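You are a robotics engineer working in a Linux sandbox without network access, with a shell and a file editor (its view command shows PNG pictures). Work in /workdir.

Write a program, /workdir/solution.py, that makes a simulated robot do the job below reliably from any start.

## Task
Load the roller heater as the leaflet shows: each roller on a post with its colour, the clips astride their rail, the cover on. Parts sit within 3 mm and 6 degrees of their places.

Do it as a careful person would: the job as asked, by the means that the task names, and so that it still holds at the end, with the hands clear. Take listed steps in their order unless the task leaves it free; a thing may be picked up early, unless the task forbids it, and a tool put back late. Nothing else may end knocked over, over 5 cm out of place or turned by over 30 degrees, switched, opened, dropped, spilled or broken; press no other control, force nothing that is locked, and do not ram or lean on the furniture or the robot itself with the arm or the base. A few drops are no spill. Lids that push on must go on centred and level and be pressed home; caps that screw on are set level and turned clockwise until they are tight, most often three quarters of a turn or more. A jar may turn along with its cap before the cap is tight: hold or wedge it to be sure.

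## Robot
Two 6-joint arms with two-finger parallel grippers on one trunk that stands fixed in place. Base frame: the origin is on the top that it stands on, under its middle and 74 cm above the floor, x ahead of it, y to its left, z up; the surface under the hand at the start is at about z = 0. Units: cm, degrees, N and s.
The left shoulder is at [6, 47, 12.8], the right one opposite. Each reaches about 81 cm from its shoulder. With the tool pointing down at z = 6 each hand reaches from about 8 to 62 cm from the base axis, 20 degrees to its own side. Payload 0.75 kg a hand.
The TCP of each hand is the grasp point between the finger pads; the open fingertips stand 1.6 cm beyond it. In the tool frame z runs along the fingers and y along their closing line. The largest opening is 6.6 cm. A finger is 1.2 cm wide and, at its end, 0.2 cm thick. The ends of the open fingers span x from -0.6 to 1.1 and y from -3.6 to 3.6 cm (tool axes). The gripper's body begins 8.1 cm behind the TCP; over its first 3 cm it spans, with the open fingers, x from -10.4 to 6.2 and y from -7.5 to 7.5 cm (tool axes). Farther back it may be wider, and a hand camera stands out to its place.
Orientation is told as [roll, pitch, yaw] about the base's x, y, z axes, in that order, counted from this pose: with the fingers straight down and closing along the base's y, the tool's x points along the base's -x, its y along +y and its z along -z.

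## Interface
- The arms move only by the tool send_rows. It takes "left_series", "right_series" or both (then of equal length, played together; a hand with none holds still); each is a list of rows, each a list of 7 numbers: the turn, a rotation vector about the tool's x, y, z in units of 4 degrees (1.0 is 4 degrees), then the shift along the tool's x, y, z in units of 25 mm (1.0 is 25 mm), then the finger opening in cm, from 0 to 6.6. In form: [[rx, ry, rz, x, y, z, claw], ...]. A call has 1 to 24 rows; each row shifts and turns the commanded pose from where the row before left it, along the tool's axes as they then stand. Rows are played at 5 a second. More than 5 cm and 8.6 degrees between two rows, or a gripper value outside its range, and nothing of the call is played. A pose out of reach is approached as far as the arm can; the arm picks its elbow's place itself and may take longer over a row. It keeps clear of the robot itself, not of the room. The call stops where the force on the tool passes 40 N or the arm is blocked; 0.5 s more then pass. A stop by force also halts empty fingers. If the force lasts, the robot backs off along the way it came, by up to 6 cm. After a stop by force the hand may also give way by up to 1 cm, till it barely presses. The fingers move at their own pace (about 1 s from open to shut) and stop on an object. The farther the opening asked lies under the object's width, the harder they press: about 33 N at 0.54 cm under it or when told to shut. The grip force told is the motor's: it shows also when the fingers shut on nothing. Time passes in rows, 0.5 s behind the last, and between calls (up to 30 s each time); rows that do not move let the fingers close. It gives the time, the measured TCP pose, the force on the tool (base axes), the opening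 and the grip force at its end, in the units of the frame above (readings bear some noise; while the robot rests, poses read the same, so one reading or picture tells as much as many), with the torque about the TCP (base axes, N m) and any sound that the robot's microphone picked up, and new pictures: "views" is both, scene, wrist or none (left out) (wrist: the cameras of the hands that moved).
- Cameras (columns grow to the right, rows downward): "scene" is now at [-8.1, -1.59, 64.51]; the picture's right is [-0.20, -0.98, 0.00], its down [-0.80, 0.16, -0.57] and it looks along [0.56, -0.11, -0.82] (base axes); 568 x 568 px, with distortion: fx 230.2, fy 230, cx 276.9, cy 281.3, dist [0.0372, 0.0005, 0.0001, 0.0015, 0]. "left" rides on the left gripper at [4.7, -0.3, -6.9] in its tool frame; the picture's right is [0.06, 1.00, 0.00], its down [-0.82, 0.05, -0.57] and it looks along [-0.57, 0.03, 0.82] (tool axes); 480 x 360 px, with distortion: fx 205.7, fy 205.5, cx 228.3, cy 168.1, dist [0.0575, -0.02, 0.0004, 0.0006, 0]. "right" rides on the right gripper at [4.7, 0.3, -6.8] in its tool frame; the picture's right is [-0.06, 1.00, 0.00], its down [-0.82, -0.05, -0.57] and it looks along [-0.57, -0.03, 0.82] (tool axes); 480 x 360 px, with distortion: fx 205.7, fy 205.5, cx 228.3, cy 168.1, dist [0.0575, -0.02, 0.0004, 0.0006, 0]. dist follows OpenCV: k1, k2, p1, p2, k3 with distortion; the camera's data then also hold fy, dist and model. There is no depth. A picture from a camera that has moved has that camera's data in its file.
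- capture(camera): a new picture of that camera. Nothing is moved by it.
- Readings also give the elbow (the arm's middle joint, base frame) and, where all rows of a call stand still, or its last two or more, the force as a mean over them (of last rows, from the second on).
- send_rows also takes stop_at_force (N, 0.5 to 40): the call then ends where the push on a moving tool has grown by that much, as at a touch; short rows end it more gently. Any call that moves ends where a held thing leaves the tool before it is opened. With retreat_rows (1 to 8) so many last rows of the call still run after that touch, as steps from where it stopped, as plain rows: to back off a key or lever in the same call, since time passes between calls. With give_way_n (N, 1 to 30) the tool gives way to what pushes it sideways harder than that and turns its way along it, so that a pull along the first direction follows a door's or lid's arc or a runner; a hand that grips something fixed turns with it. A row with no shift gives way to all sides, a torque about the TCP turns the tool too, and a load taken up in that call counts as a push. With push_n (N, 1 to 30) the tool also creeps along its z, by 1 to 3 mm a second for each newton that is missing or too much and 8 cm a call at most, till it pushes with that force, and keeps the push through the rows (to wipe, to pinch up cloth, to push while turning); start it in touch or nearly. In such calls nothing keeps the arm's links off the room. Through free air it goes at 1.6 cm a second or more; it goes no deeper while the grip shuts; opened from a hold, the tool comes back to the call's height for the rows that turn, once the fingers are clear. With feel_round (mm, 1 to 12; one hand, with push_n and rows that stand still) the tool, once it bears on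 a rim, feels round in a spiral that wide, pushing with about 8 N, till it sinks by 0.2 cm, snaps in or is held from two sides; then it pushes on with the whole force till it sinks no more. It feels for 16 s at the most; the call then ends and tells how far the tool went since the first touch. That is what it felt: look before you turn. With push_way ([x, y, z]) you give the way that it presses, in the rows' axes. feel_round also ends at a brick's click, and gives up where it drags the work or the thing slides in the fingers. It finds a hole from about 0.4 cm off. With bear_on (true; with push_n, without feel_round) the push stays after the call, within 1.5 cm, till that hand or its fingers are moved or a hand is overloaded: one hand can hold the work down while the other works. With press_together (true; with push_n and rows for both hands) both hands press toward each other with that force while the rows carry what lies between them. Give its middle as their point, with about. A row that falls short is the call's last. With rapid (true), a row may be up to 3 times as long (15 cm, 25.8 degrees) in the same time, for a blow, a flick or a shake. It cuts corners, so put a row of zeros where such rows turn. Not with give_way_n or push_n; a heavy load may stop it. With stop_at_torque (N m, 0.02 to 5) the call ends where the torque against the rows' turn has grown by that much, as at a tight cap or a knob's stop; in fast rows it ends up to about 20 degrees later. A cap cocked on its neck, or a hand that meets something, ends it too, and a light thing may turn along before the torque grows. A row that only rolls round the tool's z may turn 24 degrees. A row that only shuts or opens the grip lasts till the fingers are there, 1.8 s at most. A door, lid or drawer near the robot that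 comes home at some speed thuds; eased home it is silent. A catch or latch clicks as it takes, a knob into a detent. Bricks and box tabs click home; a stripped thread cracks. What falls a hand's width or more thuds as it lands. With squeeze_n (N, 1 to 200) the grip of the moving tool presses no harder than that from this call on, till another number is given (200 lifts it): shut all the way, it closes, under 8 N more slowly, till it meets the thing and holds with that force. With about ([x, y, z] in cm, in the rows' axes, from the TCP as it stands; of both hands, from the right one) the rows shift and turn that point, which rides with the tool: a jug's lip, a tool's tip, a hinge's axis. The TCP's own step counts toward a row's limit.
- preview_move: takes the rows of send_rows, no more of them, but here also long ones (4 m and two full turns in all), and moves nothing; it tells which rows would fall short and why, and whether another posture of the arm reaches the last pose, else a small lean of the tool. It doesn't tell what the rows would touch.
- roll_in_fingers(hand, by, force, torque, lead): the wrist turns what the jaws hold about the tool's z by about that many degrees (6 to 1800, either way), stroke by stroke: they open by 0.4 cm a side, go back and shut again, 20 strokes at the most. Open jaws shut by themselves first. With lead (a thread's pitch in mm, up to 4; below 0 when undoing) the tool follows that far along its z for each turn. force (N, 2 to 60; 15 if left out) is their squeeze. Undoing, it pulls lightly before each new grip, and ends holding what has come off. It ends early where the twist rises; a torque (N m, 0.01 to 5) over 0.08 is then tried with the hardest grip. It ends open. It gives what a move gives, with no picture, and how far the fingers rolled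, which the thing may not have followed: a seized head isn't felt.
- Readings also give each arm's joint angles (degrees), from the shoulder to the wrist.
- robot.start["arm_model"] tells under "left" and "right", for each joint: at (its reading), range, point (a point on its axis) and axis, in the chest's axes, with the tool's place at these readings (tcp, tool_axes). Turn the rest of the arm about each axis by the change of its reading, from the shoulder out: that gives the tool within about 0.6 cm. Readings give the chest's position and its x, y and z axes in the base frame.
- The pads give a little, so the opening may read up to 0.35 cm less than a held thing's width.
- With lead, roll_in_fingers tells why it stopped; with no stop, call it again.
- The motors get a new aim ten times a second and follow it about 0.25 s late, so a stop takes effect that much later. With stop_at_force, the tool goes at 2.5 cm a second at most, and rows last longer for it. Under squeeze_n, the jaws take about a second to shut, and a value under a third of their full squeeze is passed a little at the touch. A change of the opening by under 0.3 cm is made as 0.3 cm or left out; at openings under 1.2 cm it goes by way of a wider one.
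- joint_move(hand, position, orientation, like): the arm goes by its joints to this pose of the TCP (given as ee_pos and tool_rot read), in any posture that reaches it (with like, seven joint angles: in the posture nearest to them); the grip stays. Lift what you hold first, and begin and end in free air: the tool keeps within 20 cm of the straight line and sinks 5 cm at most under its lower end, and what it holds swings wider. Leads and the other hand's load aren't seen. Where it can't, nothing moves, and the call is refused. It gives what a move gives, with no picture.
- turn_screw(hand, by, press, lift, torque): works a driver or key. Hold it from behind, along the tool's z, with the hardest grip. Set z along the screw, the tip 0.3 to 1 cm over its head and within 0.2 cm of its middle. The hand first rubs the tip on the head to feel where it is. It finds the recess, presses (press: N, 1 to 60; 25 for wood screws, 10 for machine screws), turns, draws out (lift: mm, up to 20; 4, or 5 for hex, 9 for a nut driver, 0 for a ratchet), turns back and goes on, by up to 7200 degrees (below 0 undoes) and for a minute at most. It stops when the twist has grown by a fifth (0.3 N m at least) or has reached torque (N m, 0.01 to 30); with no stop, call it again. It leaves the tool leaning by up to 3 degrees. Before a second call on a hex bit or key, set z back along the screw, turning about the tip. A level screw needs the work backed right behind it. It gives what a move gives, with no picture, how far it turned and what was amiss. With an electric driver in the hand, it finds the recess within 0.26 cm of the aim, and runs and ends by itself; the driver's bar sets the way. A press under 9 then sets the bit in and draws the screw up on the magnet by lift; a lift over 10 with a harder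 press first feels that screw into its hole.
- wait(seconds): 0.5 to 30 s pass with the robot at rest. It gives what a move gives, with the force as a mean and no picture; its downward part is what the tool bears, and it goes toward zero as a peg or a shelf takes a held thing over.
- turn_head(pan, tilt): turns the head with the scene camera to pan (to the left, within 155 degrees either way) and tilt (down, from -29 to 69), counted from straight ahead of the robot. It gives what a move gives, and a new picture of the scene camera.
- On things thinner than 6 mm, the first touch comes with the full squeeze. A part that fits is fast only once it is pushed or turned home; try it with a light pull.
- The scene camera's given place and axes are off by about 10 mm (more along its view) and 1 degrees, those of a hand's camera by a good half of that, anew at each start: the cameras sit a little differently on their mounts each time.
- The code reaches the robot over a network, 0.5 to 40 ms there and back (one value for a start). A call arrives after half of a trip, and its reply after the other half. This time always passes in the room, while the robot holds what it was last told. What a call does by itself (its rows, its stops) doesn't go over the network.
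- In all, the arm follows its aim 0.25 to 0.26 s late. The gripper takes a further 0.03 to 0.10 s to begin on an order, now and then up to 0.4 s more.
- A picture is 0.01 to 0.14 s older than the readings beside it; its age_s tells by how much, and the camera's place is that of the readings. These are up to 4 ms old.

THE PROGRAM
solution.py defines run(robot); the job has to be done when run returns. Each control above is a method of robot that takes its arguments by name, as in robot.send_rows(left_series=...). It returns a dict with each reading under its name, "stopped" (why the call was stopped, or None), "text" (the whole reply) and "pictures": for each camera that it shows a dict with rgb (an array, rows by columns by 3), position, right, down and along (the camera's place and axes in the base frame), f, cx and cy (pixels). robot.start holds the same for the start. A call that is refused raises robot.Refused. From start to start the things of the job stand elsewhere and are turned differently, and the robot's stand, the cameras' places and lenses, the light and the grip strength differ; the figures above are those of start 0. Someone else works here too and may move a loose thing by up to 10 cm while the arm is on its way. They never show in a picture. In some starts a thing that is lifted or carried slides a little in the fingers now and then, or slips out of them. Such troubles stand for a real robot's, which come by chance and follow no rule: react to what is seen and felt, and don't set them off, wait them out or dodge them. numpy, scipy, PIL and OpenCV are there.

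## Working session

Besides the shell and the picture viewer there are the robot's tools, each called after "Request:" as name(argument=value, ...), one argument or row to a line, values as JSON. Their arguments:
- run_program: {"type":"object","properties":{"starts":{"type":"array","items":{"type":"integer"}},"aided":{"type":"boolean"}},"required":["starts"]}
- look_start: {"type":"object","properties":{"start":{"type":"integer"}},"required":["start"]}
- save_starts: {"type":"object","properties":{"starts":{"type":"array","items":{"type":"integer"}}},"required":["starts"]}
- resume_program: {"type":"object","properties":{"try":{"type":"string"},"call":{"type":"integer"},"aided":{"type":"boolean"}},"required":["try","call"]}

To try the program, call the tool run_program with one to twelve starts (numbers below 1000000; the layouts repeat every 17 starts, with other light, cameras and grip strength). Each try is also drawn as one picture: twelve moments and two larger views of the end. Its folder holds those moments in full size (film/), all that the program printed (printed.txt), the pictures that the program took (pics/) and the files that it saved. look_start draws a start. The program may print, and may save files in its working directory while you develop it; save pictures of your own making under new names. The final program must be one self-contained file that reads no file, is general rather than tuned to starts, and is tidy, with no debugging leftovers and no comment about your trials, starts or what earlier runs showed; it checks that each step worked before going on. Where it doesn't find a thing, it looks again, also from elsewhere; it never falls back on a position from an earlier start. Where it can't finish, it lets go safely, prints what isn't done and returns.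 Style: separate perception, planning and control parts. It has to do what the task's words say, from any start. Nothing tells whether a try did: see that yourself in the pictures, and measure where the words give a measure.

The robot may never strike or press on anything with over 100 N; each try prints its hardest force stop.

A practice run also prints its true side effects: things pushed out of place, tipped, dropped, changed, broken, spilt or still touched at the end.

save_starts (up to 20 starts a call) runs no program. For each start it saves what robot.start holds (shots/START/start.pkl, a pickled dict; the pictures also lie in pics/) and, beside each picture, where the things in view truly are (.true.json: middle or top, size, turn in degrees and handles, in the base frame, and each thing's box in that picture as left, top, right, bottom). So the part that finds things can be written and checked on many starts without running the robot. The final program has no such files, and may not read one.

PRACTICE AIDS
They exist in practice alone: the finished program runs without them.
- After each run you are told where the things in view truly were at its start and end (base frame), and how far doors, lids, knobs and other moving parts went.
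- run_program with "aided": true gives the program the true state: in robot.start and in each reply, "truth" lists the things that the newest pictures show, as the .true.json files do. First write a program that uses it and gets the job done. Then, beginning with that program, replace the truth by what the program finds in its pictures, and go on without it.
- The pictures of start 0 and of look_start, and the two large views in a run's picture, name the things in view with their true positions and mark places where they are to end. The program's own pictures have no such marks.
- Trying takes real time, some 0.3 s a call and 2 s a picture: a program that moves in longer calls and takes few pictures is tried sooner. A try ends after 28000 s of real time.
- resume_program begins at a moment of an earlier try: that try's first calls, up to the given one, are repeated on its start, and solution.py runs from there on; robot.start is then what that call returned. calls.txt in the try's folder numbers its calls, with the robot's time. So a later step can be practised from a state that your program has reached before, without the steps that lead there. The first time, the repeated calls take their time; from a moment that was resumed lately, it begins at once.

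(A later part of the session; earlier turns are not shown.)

```bash
cd /workdir && wc -l src/*.py && cat src/90_job.py
```

```text
   164 src/10_geometry.py
    99 src/20_shape.py
   202 src/30_things.py
   186 src/40_view.py
    57 src/45_search.py
   207 src/50_find.py
    71 src/55_calib.py
   133 src/60_table.py
   289 src/70_plan.py
   247 src/80_arm.py
   467 src/90_job.py
  2122 total
FINGERTIP = np.array([0.3, 0.0, 1.75])
MOST_REPAIRS = 7  # how often a part that doesn't sit home is set right
DECK_POINTS = np.array(list(itertools.product(np.arange(-13, 13.1, 0.5), np.arange(-7, 7.1, 0.5), [DECK_TOP])))


class Scout:
    """Moves the cameras about to find the heater and the parts, one hand over the table at a time."""

    def __init__(self, robot, table):
        self.robot, self.table, self.out = robot, table, set(HANDS)
        self.arms = {hand: Arm(robot, hand) for hand in HANDS}
        self.models = {hand: arm.model for hand, arm in self.arms.items()}
        self.calibrated, self.heater_lost = False, False

    def park(self, hand):
        arm = self.arms[hand]
        arm.rise(CARRY, FINGERTIP)
        arm.travel(tool_pose((24, 45 * SIDE[hand], 26)))
        self.out.discard(hand)

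    def park_both(self):
        for hand in sorted(self.out):
            self.park(hand)

    def take_turn(self, hand):
        for other in self.out - {hand}:
            self.park(other)
        self.out.add(hand)
        return self.arms[hand]

    def look(self, arm):
        view = arm.look()
        if self.calibrated:
            self.table.bare |= looks_like_wood(view, CELLS)
        return view

    def look_from(self, hand, tool):
        arm = self.take_turn(hand)
        arm.opening = FULLY_OPEN
        arm.travel(tool)
        return self.look(arm)

    # ---- The heater ----

    def locate_heater(self):
        """Find the heater with the head's camera, the hands out of the way."""
        self.park_both()
        for pan, tilt in ((0, 58), (-20, 52), (20, 52), (0, 45)):
            picture = self.robot.turn_head(pan=pan, tilt=tilt)["pictures"]["scene"]
            fit = find_heater(View(picture, read_camera_pose(picture), SCENE_DOUBT), self.table.loaded)
            if fit:
                self.table.heater = on_table(fit.pose)
                return
        raise Setback("the heater is not to be seen")

    def regain_heater(self):
        """Find the heater with the head's camera, then closely with that of an empty hand."""
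        self.locate_heater()
        table = self.table
        for hand in (hand for hand in HANDS if not table.hold or hand != table.hold.hand):
            for tool in heater_vantages(self.models[hand], table.heater, 3):
                fit = find_heater(self.look_from(hand, tool), table.loaded, table.heater, 5, 15)
                if fit:
                    table.heater, self.heater_lost = on_table(fit.pose), False
                    return
        raise Setback("the hands' cameras did not find the heater")

    def calibrate(self):
        """Learn where the cameras sit and how far the joints' readings are off, from views of the heater."""
        table, sightings = self.table, []
        self.locate_heater()
        for hand, arm in self.arms.items():
            arm.model.reset()
            arm.goal = arm.tool
            arm.settle()
            if not arm.model.fit_mount(self.robot.start["pictures"][hand], self.robot.start[hand + "_gripper_width"]):
                arm.model.fit_mount(arm.picture(), arm.width)
        for hand in HANDS:
            for tool in heater_vantages(self.models[hand], table.heater, 6):
                fit = find_heater(self.look_from(hand, tool), table.loaded, table.heater, 7, 15)
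                if fit:
                    sightings.append((hand, self.arms[hand].q, fit))
        if min(sum(hand == sighting[0] for sighting in sightings) for hand in HANDS) < 4:
            raise Setback("the hands' cameras did not find the heater")
        table.heater, misses = calibrate(self.models, sightings, table.heater)
        for arm in self.arms.values():
            arm.goal, arm.model.doubt = arm.tool, CAMERA_DOUBT
        if misses.max() > 5:
            raise Setback("the views of the heater disagree")
        self.calibrated = True

    def sight_heater(self, view, loaded):
        """Make sure that the heater still is where it was. Returns its pose as this view has it."""
        table, was = self.table, self.table.heater
        fit = fit_heater(view, loaded, was) or find_heater(view, loaded, was, 12, 35)
        if not fit:
            self.heater_lost = True
            raise Setback("the heater is not where it was")
        table.heater = on_table(fit.pose)
        if apart(table.heater, was) > 1.5:
            raise Setback("the heater has moved")
        return fit.pose

    # ---- The parts ----

    def note_standing(self, view):
        table = self.table
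        for kind in table.missing():
            for place, doubt in find_standing(view.without(kind.stuff, table.things()), kind):
                if not table.on_heater(place[:3, 3]):
                    table.note(Part(kind, place, doubt))

    def examine(self, kind, point):
        """Look from several sides for a part that lies any way up near a point. Returns the views."""
        views = [self.look_from(hand, tool) for hand, tool in stations_round(self.models, point)]
        things = self.table.things(self.table.loose)
        place = find_fallen([view.without(kind.stuff, things) for view in views], kind, point, things)
        if place is not None:
            self.table.note(Part(kind, place))
        for view in views:
            self.note_standing(view)
        return views

    def best_lead(self, views, examined):
        """The (kind, point) at which most views show a missing part's colour that nothing known explains."""
        table, leads = self.table, []
        for kind, view in itertools.product(table.missing(), views):
            view = view.without(kind.stuff, table.things(table.loose))
            leads += [(kind, point) for floor in (FOOT, AMONG_POSTS) for point in find_stains(view, kind, floor)
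                      if table.on_heater(point) == (floor == AMONG_POSTS)
                      and all(np.linalg.norm(point - other) > 2.5 for other in examined)]
        return max(leads, key=lambda lead: sum(np.linalg.norm(lead[1] - point) < 3 for _, point in leads), default=None)

    def survey(self):
        """Look over the table, first where a part was lost, until every part that is still needed is known."""
        table, examined = self.table, []
        lost, table.lost = table.lost, None
        views = self.examine(*lost) if lost else []
        for stations in ([], *survey_rounds(self.models)):
            for hand, tool in stations:
                if table.missing():
                    views.append(self.look_from(hand, tool))
                    self.note_standing(views[-1])
            for _ in range(3):
                lead = self.best_lead(views[-8:], examined)
                if lead:
                    examined.append(lead[1])
                    self.examine(*lead)

    def sight_part(self, arm, part, radius, swing):
        """Look at a loose part again and make sure that it still is where it was."""
        view, was = self.look(arm), part.place
        fit = find_part(view, part.kind, was, radius, swing, self.table.things())
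        if not fit:
            self.table.lose(part.kind, was)
            self.note_standing(view)
            raise Setback(f"a {part.kind.name} is not where it was")
        part.seen_at(right_way_up([view], part.kind, fit.pose, 0.6))
        change = inverse(was) @ part.place
        if apart(part.place, was) > 1.0 or change[2, 2] < 0.9 or not part.kind.round and abs(change[0, 0]) < 0.8:
            raise Setback(f"a {part.kind.name} has moved")

    def sight_hold(self, arm, hold):
        """Look at the part in the hand. Returns the view with that part masked, or None if it isn't recognised."""
        view, was, kind = self.look(arm), hold.grasp, hold.kind
        if arm.width < 0.4:
            raise Setback(f"the {kind.name} has slipped out of the hand")
        fit = find_held(view, kind, arm.tool, was, self.table.things())
        if not fit or abs(arm.width - was.width) > 0.4:
            hold.held_by(was._replace(makeshift=True))
            return None
        hold.held_by(was._replace(tool=inverse(fit.pose) @ arm.tool))
        if differ(hold.grasp.tool, was.tool, 0.8, 8):
            raise Setback(f"the {kind.name} has shifted in the hand")
        view.mask(apply(fit.pose, kind.shape.points[kind.shape.stuff != CLEAR]), convex=True)
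        return view

    def sight_seated(self, arm, move):
        """How the part sits in the frame of its seat, or None if it isn't to be seen there."""
        table, kind, view = self.table, move.part.kind, self.look(arm)
        fit = kind is not COVER and fit_heater(view, table.loaded | {move.slot}, table.heater)
        heater = fit.pose if fit else table.heater
        fit = find_seated(view, kind, heater @ move.place, [(heater_shape(table.loaded), heater)])
        if not fit and kind is not COVER:
            self.sight_heater(view, table.loaded)
        return inverse(heater @ move.place) @ fit.pose if fit else None


class Job:
    """Moves the parts one by one, and takes stock after every step.

    unchecked   the move whose part may be on its seat but has not been seen there yet
    felt        how high over its seat that part was felt to stop
    attempt     the tool pose that the present step is meant to reach
    faults      what is amiss with parts that could not be set right, by slot
    stuck       the tries at which a clip stuck on a divider, by slot
    """

    def __init__(self, robot):
        self.table, self.troubles = Table(), (Setback, robot.Refused, ValueError)
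        self.scout = Scout(robot, self.table)
        self.planner = Planner(self.scout.models, self.table)
        self.unchecked, self.felt, self.attempt = None, np.inf, None
        self.repairs, self.faults, self.stuck = Counter(), {}, defaultdict(list)

    # ---- Picking ----

    def grip(self, arm, kind, grasp, place):
        """Come down on a part and close the fingers on it."""
        if arm.lower(place @ grasp.tool, grasp.pinch, way_up=way_up(place @ grasp.tool)) > 0.6:
            raise Setback(f"the fingers did not get down to the {kind.name}")
        arm.set_fingers(0.0)
        if abs(arm.width - grasp.width) > 0.4:
            raise Setback(f"the fingers missed the {kind.name}")
        self.table.hold, self.table.lost = Hold(kind, arm.hand, grasp, place), None

    def lift(self, arm, hold):
        place = arm.tool @ hold.place
        arm.rise(aloft(hold.kind, place)[2, 3], hold.foot)

    def pick(self, arm, move):
        part, grasp, kind = move.part, move.grasp, move.part.kind
        tool = self.attempt = part.place @ move.pick_turn @ grasp.tool
        over = kind.span(part.place)[1] + 1.0 - apply(tool, FINGERTIP)[2]
        rise = max(CARRY + 1 - apply(tool, FINGERTIP)[2], over + 2)
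        arm.opening = grasp.width + PICK_MARGIN
        if tilt_of(tool) > 150:
            arm.travel(roomy(arm.hand, drawn_back(tool, rise)), grasp.pinch)
            self.scout.sight_part(arm, part, 2.0, 12)
        hover = shifted(part.place @ move.pick_turn @ grasp.tool, over * way_up(tool))
        arm.travel(shifted(hover, (rise - over) * Z), grasp.pinch)
        arm.lower(hover, grasp.pinch, within=0.4)
        self.scout.sight_part(arm, part, 1.2, 0)
        self.table.lose(kind, part.place)
        self.grip(arm, kind, grasp, part.place @ move.pick_turn)
        if kind is CLIP and self.table.on_heater(part.middle):
            self.draw_off(arm, self.table.hold)
        else:
            self.lift(arm, self.table.hold)

    # ---- Placing ----

    def let_go(self, arm, margin):
        self.table.hold = None
        arm.set_fingers(arm.width + margin)
        arm.rise(max(CARRY + 1, apply(arm.tool, FINGERTIP)[2] + 4.5), FINGERTIP)

    def put_down(self, arm, hold, place):
        """Put the held part down on the table."""
        self.attempt = place @ hold.grasp.tool
        arm.travel(aloft(hold.kind, place) @ hold.grasp.tool, hold.foot)
        self.scout.sight_hold(arm, hold)
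        arm.lower(shifted(place, 0.6 * Z) @ hold.grasp.tool, hold.foot)
        height = arm.press(shifted(place, -0.6 * Z) @ hold.grasp.tool, hold.foot, 4) - 0.6
        arm.relax()
        if height > FOOT + 0.7:
            raise Setback(f"something is in the way where the {hold.kind.name} is to be put down")
        self.table.note(Part(hold.kind, arm.tool @ hold.place))
        self.let_go(arm, PICK_MARGIN)

    def aim(self, arm, hold, place):
        """Look at the held part and at the heater. Returns the tool's pose with the part in that place."""
        view = self.scout.sight_hold(arm, hold)
        if not view:
            raise Setback(f"the {hold.kind.name} is not in the hand as it should be")
        if hold.kind is COVER:
            view.unveil(apply(self.table.heater, DECK_POINTS))
        return self.scout.sight_heater(view, self.table.loaded) @ place @ hold.grasp.tool

    def come_over(self, arm, hold, place):
        """Bring the held part down to a look's distance over its post, rail or deck. Returns the aim from there."""
        home = self.aim(arm, hold, place)
        if hold.kind is CLIP:
            arm.lock(shifted(home, 1.3 * Z), hold.foot)
        arm.lower(shifted(home, (hold.kind.entry + 1.1) * Z), hold.foot, within=0.4)
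        return self.aim(arm, hold, place)

    def touch_down(self, arm, hold, home):
        """Go down the rest of the way. A clip stays where its teeth first meet the rail, so it needs the most care."""
        if hold.kind is CLIP:
            arm.lock(arm.tool, hold.foot)
            arm.creep(shifted(home, (CLIP.entry - 0.25) * Z), hold.foot)
        else:
            for height in (0.6, 0.25):
                arm.lower(shifted(home, (hold.kind.entry + height) * Z), hold.foot, within=0.25)

    def enter(self, arm, hold, place):
        """Bring the held part from above onto its post, rail or deck. Returns the tool's pose with the part home."""
        kind = hold.kind
        for _ in range(4):
            home = self.come_over(arm, hold, place)
            if np.linalg.norm(arm.miss(home, hold.foot)[:2]) < 0.3:
                self.touch_down(arm, hold, home)
                if self.press_to(arm, home, max(kind.entry - 0.9, 0.1), kind.resistance) < 0.35:
                    return home
                arm.relax()
            arm.rise(place[2, 3] + kind.entry + 3, hold.foot)
        raise Setback(f"the {kind.name} does not go into its place")

    def press_to(self, arm, home, height, force):
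        """Press the held part down to that height over its seat. Returns the height left."""
        return arm.press(shifted(home, height * Z), self.table.hold.foot, min(force, FIRM))

    def press_home(self, arm, hold, home, extra):
        """Press the held part down until it takes that much more force than it took to slide, and let go."""
        if hold.kind is CLIP:  # it slides in the fingers until their tips bear on its shoulders
            home = shifted(home, (CLIP_SHOULDER - apply(hold.grasp.tool, [TIP_NEAR, TIP_FAR])[:, 2].min()) * Z)
        self.press_to(arm, home, 0.12, FIRM)
        self.felt = self.press_to(arm, home, -0.8, max(arm.pushes) + extra) - 0.8
        arm.relax()
        self.let_go(arm, RELEASE_MARGIN)

    def seat(self, arm, hold, move):
        seat = self.table.heater @ move.place
        self.attempt = seat @ hold.grasp.tool
        arm.travel(aloft(hold.kind, seat) @ hold.grasp.tool, hold.foot)
        self.unchecked, self.felt = move, np.inf
        home = self.enter(arm, hold, shifted(move.place, sidestep(self.stuck[move.slot]) * Y))
        self.press_home(arm, hold, home, 6)

    def draw_off(self, arm, hold):
        """Take the held clip off the rail again: once its teeth stand on a divider, no push brings it home."""
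        clear = shifted(arm.tool, (DECK_TOP + CLIP.entry + 0.6 - apply(arm.tool, hold.foot)[2]) * Z)
        self.felt = np.inf
        if arm.rock_up(clear, hold.foot, self.table.heater[:3, 0]) > 0.5:
            raise Setback("the clip does not come off its rail")
        self.unchecked = None
        self.lift(arm, hold)

    def look_at_seat(self, arm, move):
        """How the part sits, seen from over its seat or else from along the fingers' line; None if it isn't there."""
        tool = self.table.heater @ move.place @ move.grasp.tool
        if apart(arm.tool, tool) < 2 and arm.opening > move.grasp.width:
            sits = self.scout.sight_seated(arm, move)
            if sits is not None:
                return sits
        arm.opening = move.grasp.width + RELEASE_MARGIN
        arm.travel(drawn_back(tool, 7.5), move.grasp.pinch)
        return self.scout.sight_seated(arm, move)

    def check_seated(self, move):
        """See that the part that was put in last sits home, and set it right if it doesn't."""
        arm, table, kind = self.scout.take_turn(move.hand), self.table, move.part.kind
        sits, seat = self.look_at_seat(arm, move), table.heater @ move.place
        if sits is None:
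            self.unchecked = None
            table.lose(kind, seat)
            raise Setback(f"the {kind.name} is not on its seat")
        self.faults.pop(move.slot, None)
        high, lean = (0.65, 4.0) if abs(self.felt) < 0.22 else (0.25, kind.lean)
        if sits[2, 3] > high or tilt_of(sits) > lean:
            self.faults[move.slot] = f"is {sits[2, 3]:.1f} cm high and tilted by {tilt_of(sits):.0f} degrees"
        if move.slot not in self.faults or self.repairs[move.slot] == MOST_REPAIRS:
            table.loaded, self.unchecked = table.loaded | {move.slot}, None
            return
        self.repairs[move.slot] += 1
        if kind is COVER:
            table.loose, self.unchecked = [Part(kind, seat @ sits)], None
            return
        x, y, z = apply(sits, kind.shape.middle) - kind.shape.middle
        self.grip(arm, kind, move.grasp, seat @ upright(x, y, min(z, max(self.felt, 0))))
        if kind is CLIP:
            side = (sits[1, 3] + 7 * sits[2, 1]) * move.place[1, 1]  # the end that stands on a divider is the higher
            self.stuck[move.slot].append((sidestep(self.stuck[move.slot]), side))
            self.draw_off(arm, table.hold)
        else:
            self.press_home(arm, table.hold, seat @ move.grasp.tool, 12)

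    # ---- The whole job ----

    def engaged(self, arm, hold):
        """Whether the held part is on its post or rail already."""
        if not self.unchecked:
            return False
        x, y, z = apply(inverse(self.table.heater @ self.unchecked.place) @ arm.tool, hold.foot)
        return np.hypot(x, y) < 1.0 and z < hold.kind.entry - 0.55

    def recover(self):
        """Find out whether a hand still holds its part, and bring the hands up to where they can move freely."""
        for hand in sorted(self.scout.out):
            arm, hold = self.scout.arms[hand], self.table.hold
            if hold and hold.hand == hand:
                arm.set_fingers(0.0)
                if arm.width < 0.4:
                    self.table.lose(hold.kind, arm.tool @ hold.place, 15)
                elif not self.engaged(arm, hold):
                    self.unchecked = None
                    self.lift(arm, hold)
                    arm.settle()
                    continue
            if arm.opening == 0:
                self.let_go(arm, RELEASE_MARGIN)
            arm.rise(CARRY + 1, FINGERTIP)
            arm.settle()

    def move_a_part(self):
        """Pick up the next part, or place the one that is held."""
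        table, move = self.table, self.planner.next_move()
        if not move and not table.hold:
            table.loose = []
            raise Setback("no hand can bring the next part to its place")
        arm = self.scout.take_turn(move.hand if move else table.hold.hand)
        if not table.hold:
            self.pick(arm, move)
        elif move and move.slot is not None:
            self.seat(arm, table.hold, move)
        else:
            self.put_down(arm, table.hold, move.place if move else table.hold.origin)

    def advance(self):
        """Take the next step."""
        table, scout = self.table, self.scout
        if not scout.calibrated:
            scout.calibrate()
        elif scout.heater_lost:
            scout.regain_heater()
        elif self.unchecked:
            self.check_seated(self.unchecked)
        elif not table.hold and table.missing() and (table.lost or not table.candidates()):
            scout.survey()
            if not table.candidates():
                raise Setback("not found: " + ", ".join(kind.name for kind in table.missing()))
        else:
            self.move_a_part()

    def work(self):
        """Take steps until the heater is loaded or the steps lead nowhere."""
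        setbacks, steps, shaken = Counter(), 0, False
        while self.table.open_slots() and steps < 50 and max(setbacks.values(), default=0) < 5:
            done, steps, self.attempt = len(self.table.loaded), steps + 1, None
            try:
                if shaken:
                    self.recover()
                    shaken = False
                self.advance()
            except self.troubles as setback:
                print(setback)
                setbacks[str(setback)] += 1
                self.table.mishaps += [] if self.attempt is None else [self.attempt]
                shaken = True
            if len(self.table.loaded) > done:
                setbacks, steps = Counter(), 0

    def wind_up(self):
        """Put down what is still held, take the hands clear, and tell what isn't done."""
        for _ in range(4):
            try:
                self.recover()
                hold = self.table.hold
                if hold:
                    self.put_down(self.scout.take_turn(hold.hand), hold, hold.origin)
                self.scout.park_both()
                break
            except self.troubles as setback:
                print(setback)
        for kind, count in self.table.needed().items():
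            print(f"not done: {count} x {kind.name} not in place")
        for slot, fault in self.faults.items():
            print(f"not done: a {SLOTS[slot][0].name} {fault}")


def run(robot):
    job = Job(robot)
    try:
        job.work()
    finally:
        job.wind_up()
```

```bash
cd /workdir && cat src/10_geometry.py src/20_shape.py src/30_things.py
```

```text
"""Load a hot-roller heater: rollers on their posts, clips on the rail, cover on.

The file has four parts:
  geometry    poses, the arm's kinematics and the shapes of the things
  perception  finding things in pictures and fitting their edges; calibration
  planning    choosing a hand, a grasp and, where no hand reaches both ends, a stopover
  control     moving the arms, picking, seating, checking, and the job itself
Lengths are in cm and angles in degrees. A pose is a 4 x 4 matrix.
"""
import copy
import functools
import itertools
from collections import Counter, defaultdict, namedtuple

import cv2
import numpy as np
from scipy.optimize import least_squares
from scipy.spatial.transform import Rotation

# =============================================================================
# Geometry
# =============================================================================

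X, Y, Z = np.eye(3)
HANDS = ("left", "right")
SIDE = {"left": 1, "right": -1}
TOOL_DOWN = np.diag([-1.0, 1.0, -1.0])


def unit(v):
    return v / np.maximum(np.linalg.norm(v, axis=-1, keepdims=True), 1e-9)


def wrap(angle, period=360):
    return (angle + period / 2) % period - period / 2


def turn(axis, angle):
    """The rotation about axis 0, 1 or 2."""
    c, s = np.cos(np.radians(angle)), np.sin(np.radians(angle))
    i, j = (axis + 1) % 3, (axis + 2) % 3
    R = np.eye(3)
    R[i, i], R[i, j], R[j, i], R[j, j] = c, -s, s, c
    return R


def pose(R=np.eye(3), p=(0, 0, 0)):
    T = np.eye(4)
    T[:3, :3], T[:3, 3] = R, p
    return T


def upright(x, y, z=0.0, yaw=0.0):
    return pose(turn(2, yaw), (x, y, z))


def inverse(T):
    return pose(T[:3, :3].T, -T[:3, :3].T @ T[:3, 3])


def apply(T, points):
    return np.asarray(points, float) @ T[:3, :3].T + T[:3, 3]


def shifted(T, by):
    """One pose, or a stack of them, moved without turning."""
    return T + pose(p=by) - np.eye(4)


def turned_about(T, R, pivot):
    return pose(R, pivot - R @ pivot) @ T


def yaw_of(T):
    return np.degrees(np.arctan2(T[1, 0], T[0, 0]))


def tilt_of(T):
    return np.degrees(np.arccos(np.clip(T[2, 2], -1, 1)))


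def on_table(T):
    return upright(*T[:2, 3], 0, yaw_of(T))


def apart(A, B):
    """The distance between two poses, seen from above."""
    return np.linalg.norm(A[:2, 3] - B[:2, 3])


def from_twist(x):
    """A pose from a rotation vector (radians) and a shift."""
    return pose(Rotation.from_rotvec(x[:3]).as_matrix(), x[3:])


def to_twist(T):
    return np.r_[Rotation.from_matrix(T[:3, :3]).as_rotvec(), T[:3, 3]]


def differ(A, B, distance, angle):
    change = to_twist(inverse(A) @ B)
    return np.linalg.norm(change[3:]) > distance or np.linalg.norm(change[:3]) > np.radians(angle)


def adjoint(T):
    """Carries a small twist from the frame T into the frame that T is given in."""
    R = T[:3, :3]
    return np.block([[R, np.zeros((3, 3))], [np.cross(T[:3, 3], R.T).T, R]])


def spread(turns, shifts):
    """The covariance of a twist with these deviations about and along the axes."""
    return np.diag(np.r_[np.radians(turns) * np.ones(3), np.multiply(shifts, np.ones(3))] ** 2)


# ---- The arm ----------------------------------------------------------------

UPPER_ARM, FOREARM, WRIST_TO_TCP = np.array([6.0, 0.0, 30.0]), 30.0, 19.97
FLANGE = turn(1, 90)


def shoulder(hand):
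    return np.array([6.0, 47.0 * SIDE[hand], 12.8])


def forward_kinematics(hand, q):
    upper = turn(2, q[0]) @ turn(1, q[1])
    fore = upper @ turn(1, q[2] - 90)
    R = fore @ turn(0, q[3]) @ turn(1, q[4]) @ turn(0, q[5]) @ FLANGE
    return pose(R, shoulder(hand) + upper @ UPPER_ARM + fore[:, 0] * FOREARM + R[:, 2] * WRIST_TO_TCP)


def inverse_kinematics(hand, T):
    """The joint angles for one tool pose or for a stack of them; out of reach the arm is straight."""
    wrist = T[..., :3, 3] - T[..., :3, 2] * WRIST_TO_TCP - shoulder(hand)
    x, y, z = np.moveaxis(wrist, -1, 0)
    upper, crook = np.linalg.norm(UPPER_ARM), np.arctan2(UPPER_ARM[0], UPPER_ARM[2])
    bend = np.arccos(np.clip((x * x + y * y + z * z - upper ** 2 - FOREARM ** 2) / (2 * upper * FOREARM), -1, 1))
    rise = np.arctan2(z, np.hypot(x, y)) + np.arctan2(FOREARM * np.sin(bend), upper + FOREARM * np.cos(bend))
    a1, dip = np.arctan2(y, x), bend - rise
    ahead = np.stack([np.cos(a1) * np.cos(dip), np.sin(a1) * np.cos(dip), -np.sin(dip)], -1)
    across = np.stack([-np.sin(a1), np.cos(a1), 0 * a1], -1)
    M = np.stack([ahead, across, np.cross(ahead, across)], -2) @ T[..., :3, :3] @ FLANGE.T
    return np.degrees(np.stack([a1, np.pi / 2 - crook - rise, bend + crook,
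                                np.arctan2(M[..., 1, 0], -M[..., 2, 0]),
                                np.arccos(np.clip(M[..., 0, 0], -1, 1)),
                                np.arctan2(M[..., 0, 1], M[..., 0, 2])], -1))


def tool_pose(position, yaw=0.0, pitch=0.0):
    """Fingers down, turned by yaw, then pitched so that they point away from the camera's side."""
    return pose(turn(2, yaw) @ turn(1, -pitch) @ TOOL_DOWN, position)


def read_tool_pose(reply, hand):
    R = Rotation.from_euler("xyz", reply[hand + "_tool_rot"], degrees=True).as_matrix()
    return pose(R @ TOOL_DOWN, reply[hand + "_ee_pos"])


def read_camera_pose(picture):
    u, _, vt = np.linalg.svd(np.array([picture["right"], picture["down"], picture["along"]]).T)
    return pose(u @ vt, picture["position"])


# ---- Shapes -----------------------------------------------------------------

STUFFS = ("nothing", "purple", "pink", "green", "yellow", "maroon", "dark", "white", "metal", "clear")
NOTHING, PURPLE, PINK, GREEN, YELLOW, MAROON, DARK, WHITE, METAL, CLEAR = range(len(STUFFS))
ANYTHING = tuple(range(len(STUFFS)))


class Shape:
    """Solids, which may hide each other, and points on their edges, to be matched to a picture.

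    An edge point shows on the outline if the outline's normal lies between its two face
    normals. Rounding is the radius that the edge is rounded with; slack is how far it may
    lie off its place, for edges of loose parts.
    """

    def __init__(self):
        self.boxes, self.cylinders, self.edges = [], [], []

    def edge(self, points, along, face_a, face_b, stuff, rounding=0.0, beyond=ANYTHING, side=0, slack=0.0):
        n = len(points)
        vectors = [np.broadcast_to(np.asarray(v, float), (n, 3)) for v in (points, along, face_a, face_b)]
        allowed = np.isin(ANYTHING, beyond) & (np.array(ANYTHING) != stuff)
        self.edges.append((*vectors, np.full(n, stuff), np.full(n, rounding), np.tile(allowed, (n, 1)),
                           np.full(n, side), np.full(n, slack)))

    def line(self, a, b, count, *faces_and_stuff, **more):
        a, b = np.array(a, float), np.array(b, float)
        self.edge(a + (np.arange(count)[:, None] + 0.5) / count * (b - a), unit(b - a), *faces_and_stuff, **more)

    def circle(self, centre, radius, count, face, stuff, **more):
        angle = np.arange(count) * 2 * np.pi / count
        out = np.stack([np.cos(angle), np.sin(angle), 0 * angle], 1)
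        self.edge(centre + out * radius, np.cross(Z, out), out, face, stuff, **more)

    def flanks(self, x, y, z0, z1, radius, count, stuff, **more):
        for side in (-1, 1):
            self.line((x, y, z0), (x, y, z1), count, 0 * Z, 0 * Z, stuff, rounding=radius, side=side, **more)

    def cylinder(self, x, y, z0, z1, radius, stuff):
        self.cylinders.append((x, y, z0, z1, radius, stuff))

    def box(self, centre, half, stuff, spacing=None, rounding=0.0, R=np.eye(3), **more):
        centre, half = np.array(centre, float), np.array(half, float)
        self.boxes.append((centre, half, R, stuff))
        for i, sign_a, sign_b in itertools.product(range(3), (-1, 1), (-1, 1)) if spacing else ():
            j, k = (i + 1) % 3, (i + 2) % 3
            a, b = sign_a * R[:, j], sign_b * R[:, k]
            round_by = 0.0 if min(a[2], b[2]) < -0.99 else rounding
            middle = centre + a * (half[j] - round_by) + b * (half[k] - round_by)
            reach = R[:, i] * (half[i] - rounding)
            self.line(middle - reach, middle + reach, int(np.ceil(2 * half[i] / spacing)), a, b, stuff,
                      rounding=round_by, **more)

    def finish(self):
        (self.points, self.along, self.face_a, self.face_b, self.stuff, self.rounding, self.allowed,
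         self.side, self.slack) = (np.concatenate(column) for column in zip(*self.edges))
        self.edges_only = not self.boxes and not self.cylinders
        self.boxes = [np.array(column) for column in zip(*self.boxes)]
        self.cylinders = np.array(self.cylinders).reshape(-1, 6).T
        opaque = self.points[self.stuff != CLEAR]
        self.middle = (opaque.min(0) + opaque.max(0)) / 2
        self.radius = 1.15 * np.linalg.norm(opaque - self.middle, axis=1).max()
        return self

    def outline(self, eye):
        """The edge points as seen from eye, their outward normals, and which may be on the outline."""
        normal = unit(np.cross(self.along, self.points - eye))
        outward = np.sign((normal * (self.face_a + self.face_b)).sum(1))
        normal *= np.where(self.side, self.side, outward)[:, None]
        shows = ((normal * self.face_a).sum(1) > -0.02) & ((normal * self.face_b).sum(1) > -0.02)
        return self.points + normal * self.rounding[:, None], normal, shows

    def cast(self, eye, through):
        """How far each ray from eye through a point goes, and the stuff that it meets."""
        rays = unit(through - eye)
        enter, leave = [np.full((len(rays), 1), 1e6)], [np.full((len(rays), 1), 2e6)]
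        stuffs = [[NOTHING]]
        with np.errstate(all="ignore"):
            if self.boxes:
                centre, half, R, stuff = self.boxes
                origin = np.einsum("bi,bij->bj", eye - centre, R)
                slope = 1 / (rays @ R.transpose(1, 0, 2).reshape(3, -1)).reshape(len(rays), len(R), 3)
                middle, span = -origin * slope, half * np.abs(slope)
                enter.append((middle - span).max(2))
                leave.append((middle + span).min(2))
                stuffs.append(stuff)
            x, y, z0, z1, radius, stuff = self.cylinders
            origin = np.stack([eye[0] - x, eye[1] - y])
            a, b = (rays[:, :2] ** 2).sum(1, keepdims=True), rays[:, :2] @ origin
            root = np.sqrt(b * b - a * ((origin ** 2).sum(0) - radius ** 2))
            low, high = (z0 - eye[2]) / rays[:, 2:], (z1 - eye[2]) / rays[:, 2:]
            enter.append(np.maximum((-b - root) / a, np.minimum(low, high)))
            leave.append(np.minimum((-b + root) / a, np.maximum(low, high)))
            stuffs.append(stuff.astype(int))
            enter, leave = np.hstack(enter), np.hstack(leave)
            enter = np.where((enter < leave) & (enter > 0), enter, np.inf)
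        return enter.min(1), np.concatenate(stuffs)[enter.argmin(1)]


# ---- The things of the job --------------------------------------------------
# Each has its origin in the middle of its foot. The heater's x points to the clip rail,
# a clip's x runs across its rail, and the cover's x runs along its handle.

RIM_TOP, DECK_TOP, RAIL_TOP, POST_TOP = 4.3, 5.0, 7.2, 9.6
RAIL_X, ROLLER_HEIGHT, CLIP_SHOULDER, COVER_TOP = 10.4, 6.2, 2.24, 8.2
POST_RADIUS = {PURPLE: 1.0, PINK: 0.72, GREEN: 0.47}


def roller_shape(colour, radius):
    shape, low, high, top = Shape(), 0.53, ROLLER_HEIGHT - 0.55, ROLLER_HEIGHT
    shape.cylinder(0, 0, 0, low, 0.97 * radius, WHITE)
    shape.cylinder(0, 0, low, high, 0.98 * radius, colour)
    shape.cylinder(0, 0, high, top, radius, WHITE)
    shape.cylinder(0, 0, top, top + 0.01, 0.484 * radius, colour)
    shape.circle(top * Z, 0.484 * radius, 32, 0 * Z, colour)
    shape.circle(top * Z, radius, 28, Z, WHITE, beyond=[NOTHING])
    shape.circle(high * Z, radius, 40, 0 * Z, WHITE, beyond=[colour])
    shape.circle(low * Z, 0.98 * radius, 40, 0 * Z, colour)
    shape.flanks(0, 0, low + 0.2, high - 0.3, 0.98 * radius, 16, colour)
    return shape.finish()


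def clip_shape():
    shape = Shape()

    def slab(a, b, half_thick, half_long, y=0.0):
        a, b = np.array([a[0], y, a[1]]), np.array([b[0], y, b[1]])
        along = unit(b - a)
        shape.box((a + b) / 2, (np.linalg.norm(b - a) / 2 + 0.12, half_long, half_thick), YELLOW, spacing=0.24,
                  R=np.c_[along, Y, np.cross(along, Y)])

    slab((-0.49, 2.53), (0.49, 2.53), 0.16, 1.2)
    for s in (-1, 1):
        slab((s * 0.49, 2.53), (s * 1.06, 1.71), 0.16, 1.2)
        slab((s * 1.06, 1.71), (s * 1.06, 0.89), 0.16, 1.2)
        slab((s * 0.45, 2.63), (s * 0.8, 3.72), 0.125, 0.79)
        for y in np.linspace(-0.99, 0.99, 4):
            slab((s * 1.06, 0.89), (s * 0.57, 0.19), 0.16, 0.21, y)
    return shape.finish()


def cover_shape():
    shape = Shape()
    shape.box((0, 0, COVER_TOP + 1.0), (3.52, 0.78, 1.0), MAROON, spacing=0.21, rounding=0.21)
    half, wall, top = np.array([13.22, 7.2, 0]), 0.14, 8.07 * Z
    for out in (X, Y, -X, -Y):
        along = np.cross(Z, out)
        middle, reach = out * half, along * (half - 0.5)
        shape.box(middle + (top - wall * out) / 2, np.abs(along * half + (top + wall * out) / 2), CLEAR)
        for offset, faces in ((top, (out, Z)), (0, (out, -Z)), (-wall * out, (-out, -Z))):
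            shape.line(middle + offset - reach, middle + offset + reach, int(np.abs(reach).sum() / 0.25), *faces, CLEAR)
    return shape.finish()


Grasp = namedtuple("Grasp", "tool pinch width makeshift")
ALL_ROUND = range(-175, 180, 10)


def grasps(width, depth, height, yaw=0, pitches=(0, 8, 16, 24)):
    """Tool poses in a part's frame that pinch it at that height, that far from the TCP along the fingers.

    Grasps from all round are makeshift: they serve only to put the part down somewhere else.
    """
    pinch, tools = np.array([0.28, 0, depth]), [tool_pose((0, 0, 0), yaw, pitch) for pitch in pitches]
    return [Grasp(shifted(tool, height * Z - apply(tool, pinch)), pinch, width, pitches is ALL_ROUND) for tool in tools]


class Kind:
    """A sort of part.

    blocks      its bulk, as (half x, half y, radius, top) of rounded prisms
    entry       the height over its seat at which it meets its post, rail or deck
    rests       the ways that it can lie on the table, other than upright
    resistance  the force that it may take to get past the entry
    lean        the tilt on its seat beyond which it is set right
    easy        the hand's tilt at its seat that costs 1 in a plan
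    shows_at    about the height of its coloured middle, however it has fallen
    turns       the turns about its axis that leave it as it is
    """

    def __init__(self, name, stuff, shape, blocks, grasps, entry, rests=(), resistance=7, lean=3.5, easy=35):
        self.name, self.stuff, self.shape, self.blocks = name, stuff, shape, np.array(blocks, float)
        self.grasps, self.entry, self.resistance, self.lean, self.easy = grasps, entry, resistance, lean, easy
        self.round, self.shows_at = not self.blocks[:, :2].any(), 1.3 if rests else shape.middle[2]
        self.turns = np.array([upright(0, 0, 0, angle) for angle in range(0, 360, 10 if self.round else 180)])
        lying = [pose(R, -R @ shape.middle) for R in rests]
        self.rests = [shifted(T, -self.span(T)[0] * Z) for T in lying]

    def corners(self, place):
        """Points that mark out the part's bulk."""
        ring = np.array([turn(2, angle)[:, 0] for angle in range(0, 360, 30)])
        bulk = [np.sign(ring.round(3)) * [half_x, half_y, 0] + radius * ring + z * Z
                for (half_x, half_y, radius, top), low in zip(self.blocks, (0, self.blocks[0, 3])) for z in (low, top)]
        return apply(place, np.concatenate(bulk))

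    def span(self, place):
        """The heights of the part's lowest and highest points."""
        heights = self.corners(place)[:, 2]
        return heights.min(), heights.max()


def roller_kind(name, colour, radius):
    width, height = 2 * radius - 0.17, ROLLER_HEIGHT - 2.1
    return Kind(name, colour, roller_shape(colour, radius), [(0, 0, radius, ROLLER_HEIGHT)],
                grasps(width, 1.7, height) + grasps(width, 1.15, height, 0, ALL_ROUND), POST_TOP - DECK_TOP,
                rests=[turn(1, 90)])


ROLLERS = LARGE, MEDIUM, SMALL = (roller_kind("large purple roller", PURPLE, 1.85),
                                  roller_kind("medium pink roller", PINK, 1.415),
                                  roller_kind("small green roller", GREEN, 1.125))
CLIP = Kind("clip", YELLOW, clip_shape(), [(1.22, 1.2, 0, 2.4), (0.95, 0.8, 0, 3.85)],
            grasps(1.65, 0.42, 3.8, 90) + grasps(2.3, 1.2, 2.25, 0, ALL_ROUND) + grasps(2.3, 1.4, 1.45, 90, ALL_ROUND),
            RAIL_TOP - DECK_TOP, rests=[turn(0, 90), turn(1, 98)], resistance=26, easy=18)
COVER = Kind("cover", MAROON, cover_shape(), [(13.3, 7.3, 0, COVER_TOP), (3.5, 0.8, 0, COVER_TOP + 2)],
             grasps(1.45, 1.1, COVER_TOP + 1.1), DECK_TOP - RIM_TOP, lean=1.2)
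KINDS = (*ROLLERS, CLIP, COVER)  # in the leaflet's order

# What goes where, in the heater's frame.
SLOTS = ([(LARGE, upright(-10.2 + 5.0 * k, 3.5, DECK_TOP)) for k in range(4)]
         + [(MEDIUM, upright(-10.6 + 3.8 * k, -3.8, DECK_TOP)) for k in range(3)]
         + [(SMALL, upright(0.5 + 3.1 * k, -3.8, DECK_TOP)) for k in range(3)]
         + [(CLIP, upright(RAIL_X, -4.5 + 3.0 * k, DECK_TOP)) for k in range(4)]
         + [(COVER, upright(0, 0, RIM_TOP))])


@functools.lru_cache(maxsize=4)
def heater_shape(loaded=frozenset()):
    shape = Shape()
    shape.box((0, 0, RIM_TOP / 2), (13.5, 7.5, RIM_TOP / 2), WHITE)
    shape.box((0, 0, (RIM_TOP + DECK_TOP) / 2), (12.9, 6.9, (DECK_TOP - RIM_TOP) / 2), DARK, spacing=0.45,
              rounding=0.26, beyond=[NOTHING, WHITE])
    shape.box((RAIL_X, 0, (DECK_TOP + RAIL_TOP) / 2), (0.26, 6.1, (RAIL_TOP - DECK_TOP) / 2 - 0.02), WHITE,
              spacing=0.45, rounding=0.05, beyond=[DARK])
    for k in range(-2, 3):
        shape.box((RAIL_X, 3.02 * k, DECK_TOP + 0.4), (0.79, 0.145, 0.4), WHITE, spacing=0.2, rounding=0.05,
                  beyond=[DARK])
    for slot, (kind, seat) in enumerate(SLOTS):
        x, y, z = seat[:3, 3]
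        if kind.round and slot in loaded:
            for _, _, low, high, radius, stuff in kind.shape.cylinders.T:
                shape.cylinder(x, y, z + low, z + high, radius + 0.1 * (low < ROLLER_HEIGHT), stuff)
            shape.circle((x, y, z + ROLLER_HEIGHT), -radius, 12, 0 * Z, WHITE, slack=0.2)  # the rim's inner edge
        elif kind.round:
            ring, post = kind.blocks[0, 2] + 0.16, POST_RADIUS[kind.stuff]
            shape.cylinder(x, y, z, z + 0.02, ring, kind.stuff)
            shape.cylinder(x, y, z, POST_TOP, post + 0.03, METAL)
            shape.circle(seat[:3, 3] + 0.02 * Z, ring, 28, 0 * Z, kind.stuff, beyond=[DARK])
            shape.flanks(x, y, z + 2.5, POST_TOP - 0.7, post, 4, METAL, beyond=[DARK])
        elif kind is CLIP and slot in loaded:
            for half_x, half_y, _, top in kind.blocks:
                shape.box((x, y, z + top / 2), (half_x + 0.1, half_y + 0.1, top / 2), YELLOW)
    return shape.finish()


# ---- The hand ---------------------------------------------------------------

TIP_NEAR, TIP_FAR = np.array([0.81, 0.03, 1.78]), np.array([-0.18, 0.0, 1.69])
OUTER_EDGE, INNER_EDGE = np.array([0.188, 0.483, -1.0]), np.array([-0.369, 0.103, -1.0])


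def on_finger(points, side, opening):
    return (np.asarray(points) + opening / 2 * Y) * [1, side, 1]


def finger_shape(opening):
    """The edges of both fingers that the hand's camera sees."""
    shape = Shape()
    for side in (-1, 1):
        near, far, outer, inner = on_finger([TIP_NEAR, TIP_FAR, TIP_NEAR + 3 * OUTER_EDGE,
                                             TIP_FAR + 3.7 * INNER_EDGE], side, opening)
        shape.line(near, outer, 20, X + Z, X + Z, DARK)
        shape.line(near, far, 7, -side * Y, -side * Y, DARK)
        shape.line(far, inner, 24, -side * Y - X, -side * Y - X, DARK)
    return shape.finish()


def finger_outline(side, opening):
    """A polygon round all that one finger may hide from the hand's camera."""
    knee, root = TIP_NEAR + 3.9 * OUTER_EDGE, TIP_FAR + 10.5 * INNER_EDGE
    return on_finger([root, TIP_FAR, TIP_NEAR, knee, knee + [0.3, 14, 0], root + 14 * Y], side, opening)


# Points a little outside the hand's body, for clearance checks: the fingers' rail, the camera, a bracket, the wrist.
HAND_BODY = np.array([*itertools.product((-2.6, 2.6), np.linspace(-7.8, 7.8, 7), [-6.7]),
                      *((x, y, z) for x, z in ((4.0, -7.0), (5.6, -6.3), (6.8, -7.6)) for y in (-1.2, 1.2)),
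                      *((x, y, z) for x, z in ((-6, -10), (-10.9, -8.7), (-12.5, -11.2)) for y in (-2.6, 0, 2.6)),
                      *itertools.product((-4, 4), (-3.5, 3.5), (-12, -17, -22))])


@functools.lru_cache(maxsize=None)
def hand_points(opening):
    """Points on the fingers and round the hand's body."""
    points = list(HAND_BODY)
    for back, side in itertools.product((0, 0.6, 1.2, 1.8, 2.4, 3, 3.6, 4.4, 5.2, 6, 7.5), (-1, 1)):
        xs = np.linspace(max(TIP_FAR[0] - 0.4 * back, -2.6), min(TIP_NEAR[0] + 0.05 * back * (back + 1), 2.7), 3)
        ys = (back * INNER_EDGE[1], min(0.12 + 0.44 * back, 2.7))
        points += [on_finger((x, y, 1.75 - back), side, opening) for x in xs for y in ys]
    return np.array(points)
```

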